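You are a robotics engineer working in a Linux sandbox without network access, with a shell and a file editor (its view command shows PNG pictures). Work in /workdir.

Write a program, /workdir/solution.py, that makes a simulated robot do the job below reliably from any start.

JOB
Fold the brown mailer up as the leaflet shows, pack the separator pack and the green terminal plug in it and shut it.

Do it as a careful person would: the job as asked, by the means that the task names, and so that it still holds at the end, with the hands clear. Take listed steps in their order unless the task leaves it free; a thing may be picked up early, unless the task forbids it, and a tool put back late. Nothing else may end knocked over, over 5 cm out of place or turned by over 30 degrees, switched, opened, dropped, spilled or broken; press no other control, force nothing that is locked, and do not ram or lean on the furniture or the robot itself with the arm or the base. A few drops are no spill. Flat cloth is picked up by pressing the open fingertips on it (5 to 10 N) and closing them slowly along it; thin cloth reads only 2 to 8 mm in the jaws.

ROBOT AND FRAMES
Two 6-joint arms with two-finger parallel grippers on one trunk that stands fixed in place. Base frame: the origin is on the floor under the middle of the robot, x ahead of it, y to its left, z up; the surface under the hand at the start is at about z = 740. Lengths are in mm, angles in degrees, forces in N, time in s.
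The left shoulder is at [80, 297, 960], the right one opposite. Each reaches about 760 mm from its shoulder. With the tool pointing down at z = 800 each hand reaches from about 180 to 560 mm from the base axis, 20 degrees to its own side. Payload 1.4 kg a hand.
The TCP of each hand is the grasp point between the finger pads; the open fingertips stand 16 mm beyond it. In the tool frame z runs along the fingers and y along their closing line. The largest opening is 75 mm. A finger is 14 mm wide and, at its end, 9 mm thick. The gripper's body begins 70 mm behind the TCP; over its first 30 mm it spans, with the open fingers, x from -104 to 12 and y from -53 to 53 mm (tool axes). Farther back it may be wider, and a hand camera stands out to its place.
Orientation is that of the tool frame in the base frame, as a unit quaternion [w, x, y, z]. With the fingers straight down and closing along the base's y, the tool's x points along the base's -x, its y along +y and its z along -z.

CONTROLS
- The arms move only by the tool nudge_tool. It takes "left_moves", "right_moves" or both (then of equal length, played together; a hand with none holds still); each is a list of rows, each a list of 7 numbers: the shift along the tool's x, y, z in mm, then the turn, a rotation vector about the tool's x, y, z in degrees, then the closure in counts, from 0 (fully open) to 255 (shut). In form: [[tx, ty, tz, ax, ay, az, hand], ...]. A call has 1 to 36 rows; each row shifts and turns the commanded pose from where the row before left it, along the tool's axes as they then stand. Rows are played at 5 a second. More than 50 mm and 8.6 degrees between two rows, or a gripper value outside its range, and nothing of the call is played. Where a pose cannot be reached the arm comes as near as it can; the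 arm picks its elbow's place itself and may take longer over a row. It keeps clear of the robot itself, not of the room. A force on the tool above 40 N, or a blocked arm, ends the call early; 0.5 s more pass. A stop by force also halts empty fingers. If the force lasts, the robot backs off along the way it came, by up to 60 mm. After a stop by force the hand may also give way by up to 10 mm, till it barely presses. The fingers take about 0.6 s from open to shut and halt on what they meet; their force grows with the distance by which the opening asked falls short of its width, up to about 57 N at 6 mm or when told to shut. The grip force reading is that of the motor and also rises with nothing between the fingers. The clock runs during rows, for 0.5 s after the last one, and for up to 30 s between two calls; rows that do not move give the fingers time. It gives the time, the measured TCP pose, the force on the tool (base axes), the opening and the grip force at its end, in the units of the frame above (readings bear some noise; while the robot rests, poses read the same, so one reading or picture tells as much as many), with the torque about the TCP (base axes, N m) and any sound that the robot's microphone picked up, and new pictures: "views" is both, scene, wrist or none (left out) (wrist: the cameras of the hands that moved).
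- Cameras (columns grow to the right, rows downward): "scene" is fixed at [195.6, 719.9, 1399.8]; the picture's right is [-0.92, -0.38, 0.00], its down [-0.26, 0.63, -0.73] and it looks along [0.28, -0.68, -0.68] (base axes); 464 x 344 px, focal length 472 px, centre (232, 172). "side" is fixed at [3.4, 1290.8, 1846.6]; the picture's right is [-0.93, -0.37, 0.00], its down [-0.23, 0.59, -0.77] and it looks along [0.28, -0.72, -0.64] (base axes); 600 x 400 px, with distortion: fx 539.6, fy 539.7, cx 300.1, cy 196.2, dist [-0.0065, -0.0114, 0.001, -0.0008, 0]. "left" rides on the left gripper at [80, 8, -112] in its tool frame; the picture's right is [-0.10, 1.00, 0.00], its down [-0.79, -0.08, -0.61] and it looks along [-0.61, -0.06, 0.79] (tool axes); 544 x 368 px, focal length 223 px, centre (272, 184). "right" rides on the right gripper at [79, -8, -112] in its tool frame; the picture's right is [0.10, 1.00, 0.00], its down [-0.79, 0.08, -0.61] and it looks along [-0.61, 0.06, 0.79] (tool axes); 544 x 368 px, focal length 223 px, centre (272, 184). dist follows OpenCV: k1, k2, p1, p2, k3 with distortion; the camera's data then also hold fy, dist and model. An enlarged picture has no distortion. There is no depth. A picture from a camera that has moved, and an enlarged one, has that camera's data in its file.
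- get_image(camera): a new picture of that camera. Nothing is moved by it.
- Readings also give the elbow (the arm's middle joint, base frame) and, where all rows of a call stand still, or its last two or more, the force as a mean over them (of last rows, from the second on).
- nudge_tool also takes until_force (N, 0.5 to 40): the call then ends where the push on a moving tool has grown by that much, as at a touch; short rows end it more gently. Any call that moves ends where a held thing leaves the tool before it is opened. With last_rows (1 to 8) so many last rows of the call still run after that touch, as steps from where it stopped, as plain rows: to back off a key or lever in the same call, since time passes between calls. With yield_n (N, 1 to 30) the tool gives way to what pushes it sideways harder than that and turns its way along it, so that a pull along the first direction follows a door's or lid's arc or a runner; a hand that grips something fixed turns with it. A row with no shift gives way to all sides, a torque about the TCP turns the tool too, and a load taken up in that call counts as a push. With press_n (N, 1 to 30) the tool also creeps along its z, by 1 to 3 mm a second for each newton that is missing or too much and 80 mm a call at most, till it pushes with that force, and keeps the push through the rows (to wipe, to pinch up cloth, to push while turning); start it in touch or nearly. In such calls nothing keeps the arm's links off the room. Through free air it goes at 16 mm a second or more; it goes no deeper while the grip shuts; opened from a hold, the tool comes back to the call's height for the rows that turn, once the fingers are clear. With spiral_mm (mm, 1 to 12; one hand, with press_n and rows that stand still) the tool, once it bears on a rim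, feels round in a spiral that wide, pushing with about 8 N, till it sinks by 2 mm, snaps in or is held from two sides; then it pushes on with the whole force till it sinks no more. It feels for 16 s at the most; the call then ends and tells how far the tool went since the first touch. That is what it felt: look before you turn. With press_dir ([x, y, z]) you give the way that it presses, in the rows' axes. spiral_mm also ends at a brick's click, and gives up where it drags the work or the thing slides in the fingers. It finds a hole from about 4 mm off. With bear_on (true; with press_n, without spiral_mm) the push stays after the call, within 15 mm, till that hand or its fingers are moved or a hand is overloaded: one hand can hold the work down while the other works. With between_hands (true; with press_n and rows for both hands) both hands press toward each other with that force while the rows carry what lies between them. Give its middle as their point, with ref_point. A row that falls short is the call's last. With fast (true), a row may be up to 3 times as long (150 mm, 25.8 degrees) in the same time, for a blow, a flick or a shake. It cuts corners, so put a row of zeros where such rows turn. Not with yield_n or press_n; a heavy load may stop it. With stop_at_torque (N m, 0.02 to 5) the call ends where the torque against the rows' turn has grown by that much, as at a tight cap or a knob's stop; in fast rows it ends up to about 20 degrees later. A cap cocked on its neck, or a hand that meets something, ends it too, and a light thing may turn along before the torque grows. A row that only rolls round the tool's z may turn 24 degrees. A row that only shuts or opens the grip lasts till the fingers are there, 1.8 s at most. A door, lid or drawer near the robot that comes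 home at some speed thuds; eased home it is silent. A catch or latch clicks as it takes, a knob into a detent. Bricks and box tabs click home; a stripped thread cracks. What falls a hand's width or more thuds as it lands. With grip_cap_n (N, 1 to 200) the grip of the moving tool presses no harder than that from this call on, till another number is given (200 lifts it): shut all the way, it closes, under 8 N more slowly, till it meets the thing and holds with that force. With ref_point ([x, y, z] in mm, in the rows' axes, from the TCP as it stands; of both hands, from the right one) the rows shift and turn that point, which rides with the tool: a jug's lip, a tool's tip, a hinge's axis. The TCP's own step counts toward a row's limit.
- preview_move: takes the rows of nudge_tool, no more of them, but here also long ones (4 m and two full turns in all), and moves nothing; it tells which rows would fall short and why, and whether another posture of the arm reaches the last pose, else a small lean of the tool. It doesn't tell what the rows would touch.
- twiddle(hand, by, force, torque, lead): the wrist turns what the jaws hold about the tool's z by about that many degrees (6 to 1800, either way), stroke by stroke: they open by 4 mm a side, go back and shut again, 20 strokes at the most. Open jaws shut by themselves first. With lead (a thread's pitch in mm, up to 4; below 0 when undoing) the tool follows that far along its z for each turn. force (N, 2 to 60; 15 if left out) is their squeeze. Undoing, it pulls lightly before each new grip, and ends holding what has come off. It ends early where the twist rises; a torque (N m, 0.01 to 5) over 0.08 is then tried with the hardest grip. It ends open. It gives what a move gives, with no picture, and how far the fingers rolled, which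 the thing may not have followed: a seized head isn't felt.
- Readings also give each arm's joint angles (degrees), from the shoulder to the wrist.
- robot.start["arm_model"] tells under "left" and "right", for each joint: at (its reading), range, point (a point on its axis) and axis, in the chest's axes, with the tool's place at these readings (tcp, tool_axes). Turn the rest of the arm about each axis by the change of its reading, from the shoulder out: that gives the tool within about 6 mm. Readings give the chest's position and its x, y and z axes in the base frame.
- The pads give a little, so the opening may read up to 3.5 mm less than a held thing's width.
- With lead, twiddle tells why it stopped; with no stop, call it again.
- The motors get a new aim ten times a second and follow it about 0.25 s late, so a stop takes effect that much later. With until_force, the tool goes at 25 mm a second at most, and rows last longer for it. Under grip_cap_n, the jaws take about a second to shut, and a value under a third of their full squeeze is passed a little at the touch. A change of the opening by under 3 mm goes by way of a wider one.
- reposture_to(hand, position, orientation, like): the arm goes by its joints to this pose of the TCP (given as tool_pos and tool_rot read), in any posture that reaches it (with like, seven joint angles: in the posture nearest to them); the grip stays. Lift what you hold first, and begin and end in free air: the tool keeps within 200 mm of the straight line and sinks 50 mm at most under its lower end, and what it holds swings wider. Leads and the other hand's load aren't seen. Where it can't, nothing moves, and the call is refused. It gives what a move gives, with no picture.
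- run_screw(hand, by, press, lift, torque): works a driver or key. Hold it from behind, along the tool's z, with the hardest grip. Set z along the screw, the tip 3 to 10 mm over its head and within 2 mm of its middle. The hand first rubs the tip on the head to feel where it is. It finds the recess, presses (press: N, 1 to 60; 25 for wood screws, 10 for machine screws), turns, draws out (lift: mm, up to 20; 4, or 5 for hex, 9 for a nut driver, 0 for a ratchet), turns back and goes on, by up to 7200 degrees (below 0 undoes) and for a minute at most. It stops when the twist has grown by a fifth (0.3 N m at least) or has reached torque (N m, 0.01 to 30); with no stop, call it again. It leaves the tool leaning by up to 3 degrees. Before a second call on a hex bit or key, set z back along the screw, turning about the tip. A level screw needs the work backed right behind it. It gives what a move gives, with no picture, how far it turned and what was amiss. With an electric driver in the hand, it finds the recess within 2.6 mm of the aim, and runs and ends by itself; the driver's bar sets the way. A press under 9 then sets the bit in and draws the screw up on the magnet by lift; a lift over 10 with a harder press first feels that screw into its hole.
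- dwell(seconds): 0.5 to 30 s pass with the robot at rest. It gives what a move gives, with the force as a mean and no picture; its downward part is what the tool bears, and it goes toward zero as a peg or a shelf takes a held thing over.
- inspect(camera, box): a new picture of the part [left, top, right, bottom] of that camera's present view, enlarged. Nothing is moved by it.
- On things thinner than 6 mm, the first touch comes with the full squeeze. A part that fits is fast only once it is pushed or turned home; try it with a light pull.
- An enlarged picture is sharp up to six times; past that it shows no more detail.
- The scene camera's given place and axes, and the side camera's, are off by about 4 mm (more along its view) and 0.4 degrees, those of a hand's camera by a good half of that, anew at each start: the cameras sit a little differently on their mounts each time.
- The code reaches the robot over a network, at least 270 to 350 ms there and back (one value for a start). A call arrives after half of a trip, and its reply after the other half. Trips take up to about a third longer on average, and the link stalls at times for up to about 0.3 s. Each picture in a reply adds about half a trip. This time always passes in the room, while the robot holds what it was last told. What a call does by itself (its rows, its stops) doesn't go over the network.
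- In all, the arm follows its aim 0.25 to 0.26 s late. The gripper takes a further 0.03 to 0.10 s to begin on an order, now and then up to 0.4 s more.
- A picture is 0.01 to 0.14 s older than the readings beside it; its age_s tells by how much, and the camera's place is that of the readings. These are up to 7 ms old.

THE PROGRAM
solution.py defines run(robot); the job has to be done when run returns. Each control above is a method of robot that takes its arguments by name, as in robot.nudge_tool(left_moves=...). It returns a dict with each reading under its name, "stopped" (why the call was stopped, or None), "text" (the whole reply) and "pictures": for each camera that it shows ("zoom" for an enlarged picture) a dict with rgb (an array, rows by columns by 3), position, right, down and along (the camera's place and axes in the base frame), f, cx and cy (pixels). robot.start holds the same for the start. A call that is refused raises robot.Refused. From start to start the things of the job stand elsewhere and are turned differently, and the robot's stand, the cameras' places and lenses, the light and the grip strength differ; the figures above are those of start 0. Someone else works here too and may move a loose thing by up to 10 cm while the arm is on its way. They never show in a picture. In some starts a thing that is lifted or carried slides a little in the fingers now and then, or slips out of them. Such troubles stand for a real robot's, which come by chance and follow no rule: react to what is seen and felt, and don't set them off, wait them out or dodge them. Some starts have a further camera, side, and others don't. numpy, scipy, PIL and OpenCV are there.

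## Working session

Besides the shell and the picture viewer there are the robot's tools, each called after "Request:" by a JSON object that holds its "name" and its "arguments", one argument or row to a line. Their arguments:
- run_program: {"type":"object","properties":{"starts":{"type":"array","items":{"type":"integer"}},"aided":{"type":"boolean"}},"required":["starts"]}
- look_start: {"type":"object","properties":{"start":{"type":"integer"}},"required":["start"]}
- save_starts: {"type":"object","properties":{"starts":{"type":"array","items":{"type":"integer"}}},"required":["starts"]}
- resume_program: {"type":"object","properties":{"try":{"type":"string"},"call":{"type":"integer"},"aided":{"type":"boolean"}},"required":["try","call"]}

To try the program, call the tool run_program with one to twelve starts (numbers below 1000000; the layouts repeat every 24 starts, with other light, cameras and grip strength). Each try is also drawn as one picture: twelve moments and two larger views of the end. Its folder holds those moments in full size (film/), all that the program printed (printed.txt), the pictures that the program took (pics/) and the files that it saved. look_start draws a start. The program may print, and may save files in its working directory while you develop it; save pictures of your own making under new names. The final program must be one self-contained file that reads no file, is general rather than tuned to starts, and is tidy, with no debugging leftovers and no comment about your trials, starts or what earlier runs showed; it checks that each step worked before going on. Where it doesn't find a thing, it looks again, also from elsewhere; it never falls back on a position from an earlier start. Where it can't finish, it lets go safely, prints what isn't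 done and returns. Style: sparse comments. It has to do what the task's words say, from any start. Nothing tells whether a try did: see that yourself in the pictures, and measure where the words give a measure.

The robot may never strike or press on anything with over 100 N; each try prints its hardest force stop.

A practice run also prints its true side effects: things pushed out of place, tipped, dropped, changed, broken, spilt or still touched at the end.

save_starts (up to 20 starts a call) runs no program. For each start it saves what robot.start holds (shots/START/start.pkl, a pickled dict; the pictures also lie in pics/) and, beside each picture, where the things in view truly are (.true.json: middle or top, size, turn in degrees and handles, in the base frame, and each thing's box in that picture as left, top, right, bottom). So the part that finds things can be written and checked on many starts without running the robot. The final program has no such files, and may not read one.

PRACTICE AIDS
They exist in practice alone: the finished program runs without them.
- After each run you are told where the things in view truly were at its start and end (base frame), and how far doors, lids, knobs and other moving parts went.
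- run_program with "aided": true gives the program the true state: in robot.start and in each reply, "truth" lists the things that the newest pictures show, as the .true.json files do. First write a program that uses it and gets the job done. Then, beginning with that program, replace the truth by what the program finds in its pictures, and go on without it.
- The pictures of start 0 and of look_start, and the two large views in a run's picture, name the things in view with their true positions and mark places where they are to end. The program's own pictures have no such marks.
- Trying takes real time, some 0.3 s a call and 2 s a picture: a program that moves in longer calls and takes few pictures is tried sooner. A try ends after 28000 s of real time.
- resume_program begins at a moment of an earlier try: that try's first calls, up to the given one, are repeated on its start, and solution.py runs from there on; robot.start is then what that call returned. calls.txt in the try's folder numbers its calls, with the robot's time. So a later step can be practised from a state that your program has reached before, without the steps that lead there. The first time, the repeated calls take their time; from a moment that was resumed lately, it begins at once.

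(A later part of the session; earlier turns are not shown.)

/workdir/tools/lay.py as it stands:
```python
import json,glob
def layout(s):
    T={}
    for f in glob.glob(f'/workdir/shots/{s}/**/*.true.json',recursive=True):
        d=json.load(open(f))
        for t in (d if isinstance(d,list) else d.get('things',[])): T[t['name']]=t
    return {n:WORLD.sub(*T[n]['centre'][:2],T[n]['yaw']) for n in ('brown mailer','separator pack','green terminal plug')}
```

Request:
{"name": "run_program", "arguments": {
  "starts": [155,144,146],
  "aided": true
}}

```text
start 155: the program crashed; ended at 786 s after 508 calls; force stops 1, the hardest at 42 N; side effects: none; picture: runs/099_start155/film.png
truly, at the start (base frame, mm): brown mailer middle [427.0, -28.0, 741.0], turned -70.0 degrees; separator pack middle [687.0, 191.0, 749.0], turned 114.0 degrees; brown mailer inside top [430.0, -27.0, 742.0], turned -70.0 degrees; green terminal plug middle [574.0, -177.0, 749.0], turned 101.0 degrees; brown mailer right front ear middle [386.0, -157.0, 741.0], turned to -0.0 degrees (shut 90.0, open 0.0); brown mailer right inner wall middle [488.0, -198.0, 741.0], turned to 0.0 degrees (shut 90.0, open 0.0); brown mailer left inner wall middle [365.0, 141.0, 741.0], turned to 0.0 degrees (shut 90.0, open 0.0); brown mailer right wall top middle [477.0, -168.0, 741.0], turned to 0.0 degrees (shut 90.0, open 0.0)
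truly, at the end (base frame, mm): brown mailer middle [384.0, 15.0, 741.0], turned -87.0 degrees; separator pack middle [368.0, 410.0, 749.0], turned -177.0 degrees; brown mailer inside top [388.0, 15.0, 742.0], turned -87.0 degrees; green terminal plug middle [397.0, -377.0, 749.0], turned 92.0 degrees; brown mailer left lid wing middle [442.0, 118.0, 854.0], turned to -1.3 degrees (shut 90.0, open 0.0); brown mailer right lid wing middle [451.0, -82.0, 854.0], turned to 0.1 degrees (shut 90.0, open 0.0); brown mailer left wall top middle [380.0, 99.0, 801.0], turned to 86.6 degrees (shut 90.0, open 0.0); brown mailer right wall top middle [388.0, -69.0, 801.0], turned to 87.2 degrees (shut 90.0, open 0.0); brown mailer left front ear middle [348.0, 97.0, 770.0], turned to 89.5 degrees (shut 90.0, open 0.0); brown mailer left outer wall middle [379.0, 101.0, 771.0], turned to 89.5 degrees (shut 90.0, open 0.0); brown mailer left inner wall middle [380.0, 96.0, 772.0], turned to 92.7 degrees (shut 90.0, open 0.0); brown mailer right front ear middle [356.0, -70.0, 770.0], turned to 89.5 degrees (shut 90.0, open 0.0); brown mailer right outer wall middle [388.0, -71.0, 771.0], turned to 89.6 degrees (shut 90.0, open 0.0); brown mailer tuck flap middle [453.0, 18.0, 932.0], turned to -0.0 degrees (shut 90.0, open 0.0); brown mailer right inner wall middle [388.0, -66.0, 772.0], turned to 93.1 degrees (shut 90.0, open 0.0); brown mailer left back ear middle [411.0, 100.0, 771.0], turned to 89.4 degrees (shut 90.0, open 0.0)
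truly, parts that move: brown mailer right front ear turns from 90 (shut) to 0 (open) degrees: -0 at the start, -10.8 to 157.2 on the way, 89.5 at the end; brown mailer right inner wall turns from 90 (shut) to 0 (open) degrees: 0 at the start, 0 to 132 on the way, 93.1 at the end; brown mailer left inner wall turns from 90 (shut) to 0 (open) degrees: 0 at the start, 0 to 127 on the way, 92.7 at the end; brown mailer right wall top turns from 90 (shut) to 0 (open) degrees: 0 at the start, 0 to 91.8 on the way, 87.2 at the end; brown mailer left wall top turns from 90 (shut) to 0 (open) degrees: 0 at the start, 0 to 87.8 on the way, 86.6 at the end; brown mailer left outer wall turns from 90 (shut) to 0 (open) degrees: -0 at the start, -0.1 to 90.5 on the way, 89.5 at the end; brown mailer left front ear turns from 90 (shut) to 0 (open) degrees: -0 at the start, -10.8 to 169.7 on the way, 89.5 at the end; brown mailer left back ear turns from 90 (shut) to 0 (open) degrees: 0 at the start, 0 to 172 on the way, 89.4 at the end
right stroke 26 44 inf heard 0 off [-2.3 -0.2  2.2] holder [-3.1  6.  -0.9] [ 0.1 -0.3 12.3]
STOP stopped in row 19 (right hand): the arm was blocked; the com [-7.7 13.5  3.4]
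right stroke 10 16 33.0 heard 0 off [-0.7  7.4  0.3] holder [-3.3  5.8 -1.1] [-2.2  0.6 12.1]
right stroke 7 20 33.0 heard 0 off [-0.8  3.7 -0.5] holder [-3.2  5.7 -1.4] [-1.7  1.8 12.8]
right clicks 2
left stroke 26 44 inf heard 0 off [-1.2 -3.9  2.4] holder [-6.2 -2.7 -6.2] [1.9 1.3 9.7]
STOP stopped in row 18 (left hand): the force on the tool passed  [ -4.8 -10.    4.2]
left stroke 10 16 33.0 heard 0 off [-1.9 -1.9 -2.1] holder [-6.5 -2.1 -6.2] [ 2.   1.4 13.5]
left clicks 2
Traceback (most recent call last):
  File "solution.py", line 1755, in run
    raise RuntimeError("test build: ends after the sides")
RuntimeError: test build: ends after the sides

start 144: the program crashed; ended at 872 s after 562 calls; force stops 0; side effects: none; picture: runs/099_start144/film.png
truly, at the start (base frame, mm): brown mailer middle [403.0, 155.0, 741.0], turned -104.0 degrees; separator pack middle [547.0, 253.0, 751.0], turned -73.0 degrees; brown mailer inside top [407.0, 154.0, 742.0], turned -104.0 degrees; green terminal plug middle [335.0, -138.0, 749.0], turned 96.0 degrees; brown mailer right inner wall middle [360.0, -19.0, 741.0], turned to 0.0 degrees (shut 90.0, open 0.0); brown mailer right wall top middle [367.0, 11.0, 741.0], turned to 0.0 degrees (shut 90.0, open 0.0); brown mailer right front ear middle [298.0, 71.0, 741.0], turned to -0.0 degrees (shut 90.0, open 0.0); brown mailer left front ear middle [350.0, 279.0, 741.0], turned to -0.0 degrees (shut 90.0, open 0.0); brown mailer right outer wall middle [375.0, 43.0, 741.0], turned to -0.0 degrees (shut 90.0, open 0.0); brown mailer front wall middle [323.0, 175.0, 741.0], turned to 0.0 degrees (shut 90.0, open 0.0); brown mailer left outer wall middle [432.0, 268.0, 741.0], turned to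 0.0 degrees (shut 90.0, open 0.0); brown mailer left wall top middle [440.0, 299.0, 741.0], turned to 0.0 degrees (shut 90.0, open 0.0); brown mailer left inner wall middle [447.0, 330.0, 741.0], turned to 0.0 degrees (shut 90.0, open 0.0); brown mailer right back ear middle [457.0, 32.0, 741.0], turned to 0.0 degrees (shut 90.0, open 0.0); brown mailer left back ear middle [509.0, 239.0, 741.0], turned to -0.0 degrees (shut 90.0, open 0.0); brown mailer back wall middle [485.0, 135.0, 741.0], turned to -0.0 degrees (shut 90.0, open 0.0)
truly, at the end (base frame, mm): brown mailer middle [390.0, -11.0, 741.0], turned -91.0 degrees; separator pack middle [410.0, 463.0, 749.0], turned -1.0 degrees; brown mailer inside top [394.0, -11.0, 742.0], turned -91.0 degrees; green terminal plug middle [375.0, -402.0, 749.0], turned -3.0 degrees; brown mailer left lid wing middle [452.0, 88.0, 854.0], turned to -0.1 degrees (shut 90.0, open 0.0); brown mailer right lid wing middle [450.0, -112.0, 854.0], turned to 0.7 degrees (shut 90.0, open 0.0); brown mailer right wall top middle [390.0, -95.0, 801.0], turned to 87.3 degrees (shut 90.0, open 0.0); brown mailer left wall top middle [391.0, 72.0, 801.0], turned to 88.1 degrees (shut 90.0, open 0.0); brown mailer right front ear middle [358.0, -95.0, 771.0], turned to 89.5 degrees (shut 90.0, open 0.0); brown mailer right outer wall middle [390.0, -97.0, 771.0], turned to 89.6 degrees (shut 90.0, open 0.0); brown mailer tuck flap middle [456.0, -12.0, 932.0], turned to -0.0 degrees (shut 90.0, open 0.0); brown mailer right inner wall middle [390.0, -93.0, 772.0], turned to 93.0 degrees (shut 90.0, open 0.0); brown mailer left outer wall middle [391.0, 75.0, 771.0], turned to 89.6 degrees (shut 90.0, open 0.0); brown mailer left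 inner wall middle [391.0, 70.0, 772.0], turned to 92.1 degrees (shut 90.0, open 0.0); brown mailer left front ear middle [360.0, 73.0, 771.0], turned to 89.5 degrees (shut 90.0, open 0.0); brown mailer left back ear middle [423.0, 72.0, 771.0], turned to 89.5 degrees (shut 90.0, open 0.0)
truly, parts that move: brown mailer right inner wall turns from 90 (shut) to 0 (open) degrees: 0 at the start, -0.1 to 128.9 on the way, 93 at the end; brown mailer right wall top turns from 90 (shut) to 0 (open) degrees: 0 at the start, -1.2 to 88.6 on the way, 87.3 at the end; brown mailer right front ear turns from 90 (shut) to 0 (open) degrees: -0 at the start, -10.1 to 159.1 on the way, 89.5 at the end; brown mailer left front ear turns from 90 (shut) to 0 (open) degrees: -0 at the start, -10.1 to 169.1 on the way, 89.5 at the end; brown mailer right outer wall turns from 90 (shut) to 0 (open) degrees: -0 at the start, -0.5 to 90.4 on the way, 89.6 at the end; brown mailer front wall turns from 90 (shut) to 0 (open) degrees: 0 at the start, 0 to 145.9 on the way, 87 at the end; brown mailer left outer wall turns from 90 (shut) to 0 (open) degrees: 0 at the start, -0.4 to 90.5 on the way, 89.6 at the end; brown mailer left wall top turns from 90 (shut) to 0 (open) degrees: 0 at the start, -1.2 to 89.1 on the way, 88.1 at the end
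right stroke 26 44 inf heard 0 off [-3.3  1.7  2.4] holder [-0.1  1.3 -0.4] [ 0.6 -0.9 13.3]
STOP stopped in row 18 (right hand): the arm was blocked; the com [-4.3 10.9  4.2]
right stroke 10 16 33.0 heard 0 off [-0.8  3.4 -1.6] holder [-0.7  0.5 -0.8] [-0.2  0.9 11.9]
right clicks 2
left stroke 26 44 inf heard 0 off [-1.1 -4.6  3.4] holder [ -9.9  -5.  -14.4] [2.8 2.5 6.5]
STOP stopped in row 19 (left hand): the arm was blocked; the comm [ -8.5 -17.    7.7]
left stroke 10 16 33.0 heard 0 off [ -0.3 -13.    1.2] holder [-10.3  -4.6 -14.4] [1.2 1.9 7.5]
left stroke 7 20 33.0 heard 0 off [  1.4 -11.3   1.4] holder [ -9.7  -5.8 -14.6] [-0.1  0.7  6.9]
left clicks 2
Traceback (most recent call last):
  File "solution.py", line 1755, in run
    raise RuntimeError("test build: ends after the sides")
RuntimeError: test build: ends after the sides

start 146: the program crashed; ended at 917 s after 597 calls; force stops 1, the hardest at 42 N; side effects: none; picture: runs/099_start146/film.png
truly, at the start (base frame, mm): brown mailer middle [412.0, -16.0, 741.0], turned 70.0 degrees; separator pack middle [369.0, 322.0, 749.0], turned -143.0 degrees; brown mailer inside top [408.0, -15.0, 742.0], turned 70.0 degrees; green terminal plug middle [483.0, -297.0, 749.0], turned 92.0 degrees; brown mailer right lid wing middle [289.0, 135.0, 741.0], turned to 0.0 degrees (shut 90.0, open 0.0); brown mailer right back ear middle [372.0, 113.0, 741.0], turned to 0.0 degrees (shut 90.0, open 0.0); brown mailer lid middle [256.0, 41.0, 741.0], turned to -0.0 degrees (shut 90.0, open 0.0); brown mailer back wall middle [334.0, 13.0, 741.0], turned to -0.0 degrees (shut 90.0, open 0.0); brown mailer tuck flap middle [182.0, 68.0, 741.0], turned to -0.0 degrees (shut 90.0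, open 0.0); brown mailer right outer wall middle [452.0, 93.0, 741.0], turned to -0.0 degrees (shut 90.0, open 0.0); brown mailer right wall top middle [463.0, 123.0, 741.0], turned to 0.0 degrees (shut 90.0, open 0.0); brown mailer right inner wall middle [474.0, 153.0, 741.0], turned to 0.0 degrees (shut 90.0, open 0.0); brown mailer left lid wing middle [221.0, -53.0, 741.0], turned to 0.0 degrees (shut 90.0, open 0.0); brown mailer left back ear middle [299.0, -88.0, 741.0], turned to 0.0 degrees (shut 90.0, open 0.0); brown mailer right front ear middle [526.0, 57.0, 741.0], turned to -0.0 degrees (shut 90.0, open 0.0); brown mailer front wall middle [490.0, -44.0, 741.0], turned to 0.0 degrees (shut 90.0, open 0.0)
truly, at the end (base frame, mm): brown mailer middle [380.0, -4.0, 741.0], turned -90.0 degrees; separator pack middle [380.0, 395.0, 749.0], turned -179.0 degrees; brown mailer inside top [384.0, -4.0, 742.0], turned -90.0 degrees; green terminal plug middle [375.0, -390.0, 749.0], turned 179.0 degrees; brown mailer left lid wing middle [439.0, 96.0, 854.0], turned to -0.1 degrees (shut 90.0, open 0.0); brown mailer right lid wing middle [440.0, -104.0, 854.0], turned to 0.1 degrees (shut 90.0, open 0.0); brown mailer right wall top middle [380.0, -88.0, 801.0], turned to 86.3 degrees (shut 90.0, open 0.0); brown mailer left wall top middle [379.0, 80.0, 801.0], turned to 86.7 degrees (shut 90.0, open 0.0); brown mailer right front ear middle [348.0, -88.0, 771.0], turned to 89.5 degrees (shut 90.0, open 0.0); brown mailer right outer wall middle [380.0, -90.0, 771.0], turned to 89.6 degrees (shut 90.0, open 0.0); brown mailer right inner wall middle [380.0, -86.0, 772.0], turned to 94.1 degrees (shut 90.0, open 0.0); brown mailer left outer wall middle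 [379.0, 82.0, 771.0], turned to 89.5 degrees (shut 90.0, open 0.0); brown mailer left front ear middle [348.0, 79.0, 771.0], turned to 89.5 degrees (shut 90.0, open 0.0); brown mailer left inner wall middle [379.0, 77.0, 772.0], turned to 92.6 degrees (shut 90.0, open 0.0); brown mailer tuck flap middle [445.0, -4.0, 932.0], turned to -0.0 degrees (shut 90.0, open 0.0); brown mailer left back ear middle [411.0, 80.0, 770.0], turned to 89.5 degrees (shut 90.0, open 0.0)
truly, parts that move: brown mailer right lid wing turns from 90 (shut) to 0 (open) degrees: 0 at the start, 0 to 0.2 on the way, 0.1 at the end; brown mailer right back ear turns from 90 (shut) to 0 (open) degrees: 0 at the start, -0.1 to 172 on the way, 89.5 at the end; brown mailer lid turns from 90 (shut) to 0 (open) degrees: -0 at the start, -2.3 to 0.4 on the way, -1.1 at the end; brown mailer back wall turns from 90 (shut) to 0 (open) degrees: -0 at the start, -0.6 to 90.7 on the way, 87.3 at the end; brown mailer tuck flap turns from 90 (shut) to 0 (open) degrees: -0 at the start, -0 to 0.1 on the way, -0 at the end; brown mailer right outer wall turns from 90 (shut) to 0 (open) degrees: -0 at the start, -0.2 to 90.4 on the way, 89.6 at the end; brown mailer right wall top turns from 90 (shut) to 0 (open) degrees: 0 at the start, 0 to 88.2 on the way, 86.3 at the end; brown mailer right inner wall turns from 90 (shut) to 0 (open) degrees: 0 at the start, 0 to 130 on the way, 94.1 at the end
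right stroke 26 44 inf heard 0 off [-1.4  3.3  0.8] holder [-2.6  5.5 -1.2] [-1.8  1.7 12.5]
STOP stopped in row 18 (right hand): the force on the tool passed [-4.7 10.5  5.1]
right stroke 10 16 33.0 heard 0 off [0.7 5.1 0.4] holder [-2.3  5.2 -1.4] [-0.6  1.9 13.1]
right clicks 2
left stroke 26 44 inf heard 0 off [-1.8 -2.2  1.8] holder [ -7.8  -2.5 -12. ] [3.6 2.9 7.9]
STOP stopped in row 18 (left hand): the arm was blocked; the comm [ -6.4 -10.    2.5]
left stroke 10 16 33.0 heard 0 off [-2.2 -3.9 -3.2] holder [ -8.   -2.1 -11.8] [1.3 1.3 8. ]
left clicks 2
Traceback (most recent call last):
  File "solution.py", line 1755, in run
    raise RuntimeError("test build: ends after the sides")
RuntimeError: test build: ends after the sides
```

```bash
cd /workdir && cp final_f.py solution.py
```

```text
(no output)
```

View /workdir/runs/099_start155/film.png

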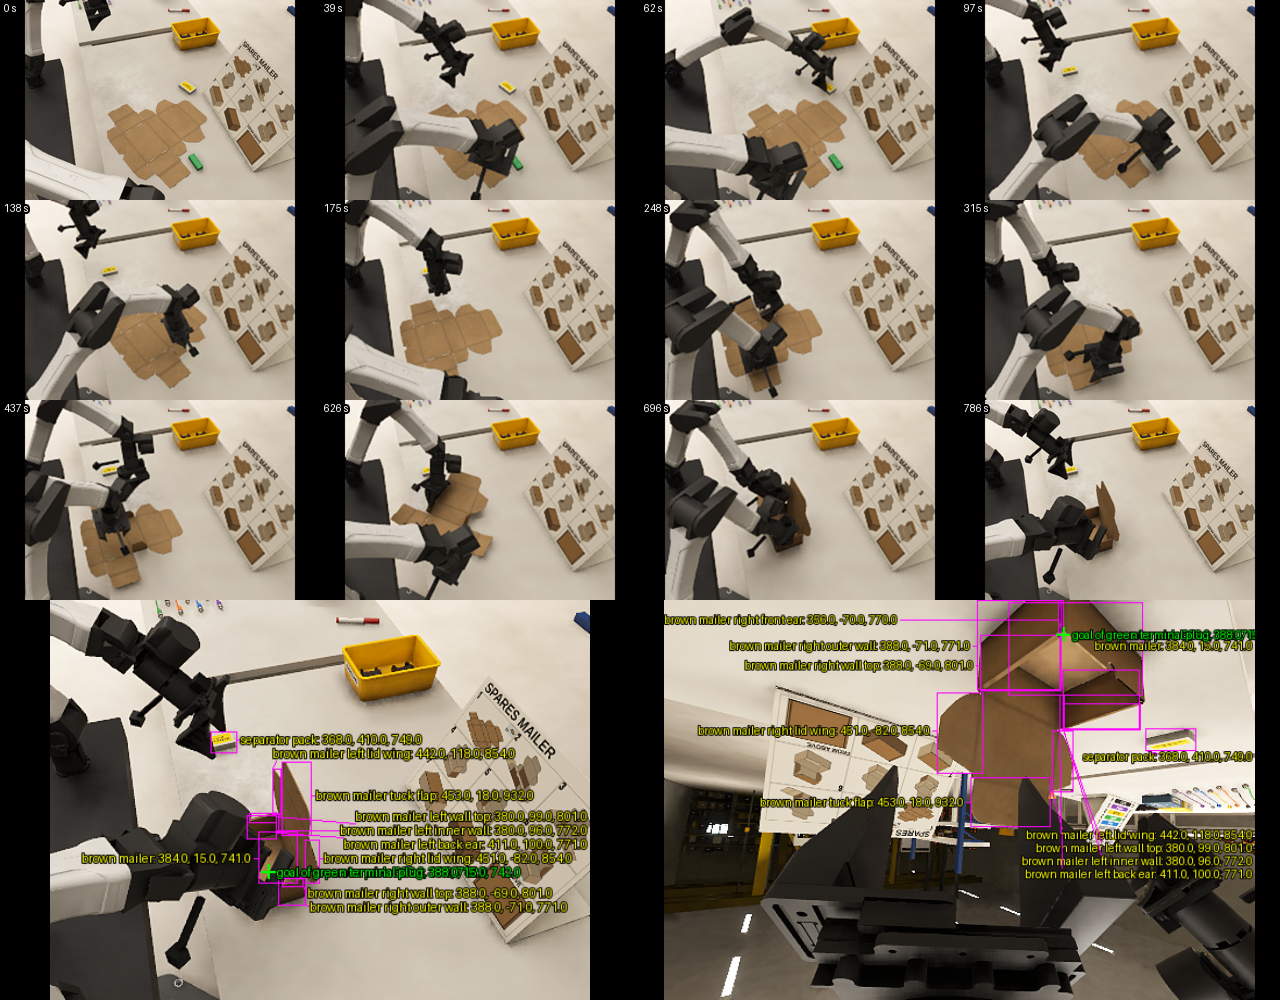

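```bash
cd /workdir && cp final_g.py solution.py && cmp final.py solution.py && diff runs/098_start165/solution.py solution.py; echo ---; grep -nE "note\(|FORCED|RuntimeError|truth|open\(|imwrite|pickle|print\(" solution.py; awk 'length>140' solution.py; timeout 200 python3 tools/quick.py | tail -5; python3 -c "import solution; print(solution.run, len(solution.STAGES))"
```

```text
1426a1427
>             most, holder = np.inf, arms[OTHER[hand]].aim
1429,1430c1430,1436
<                 stroke = [low._replace(force=-8 * UP)] * 5 + [low._replace(force=-force * UP)] * 7 + [high]
<                 arms.go(hand, *[aim._replace(at=low.R @ [0, 0, -88]) for aim in stroke], step=4, wait=2)
---
>                 stroke = [low._replace(force=-8 * UP)] * 5 + [low._replace(force=-min(force, most) * UP)] * 7 + [high]
>                 try:
>                     arms.go(hand, *[aim._replace(at=low.R @ [0, 0, -88]) for aim in stroke], step=4, wait=2)
>                 except Stopped:
>                     most = 0.75 * min(force, most)
>                     arms.move({hand: [high], OTHER[hand]: [holder]}, step=4, wait=2)
>                     arms.settle(hand)
---
1743:            print(f"Stopped because {trouble}. Not done:", "; ".join(name for _, name in STAGES[i:]))
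1745:    print("The mailer is folded, packed and shut.")
r (138+60j) (99-103j) -171
r (138-60j) (54-67j) 18
r (215+0j) (206-12j) -7
16 1.6475768089294434
ok
<function run at 0x7ff696bd5300> 11
```

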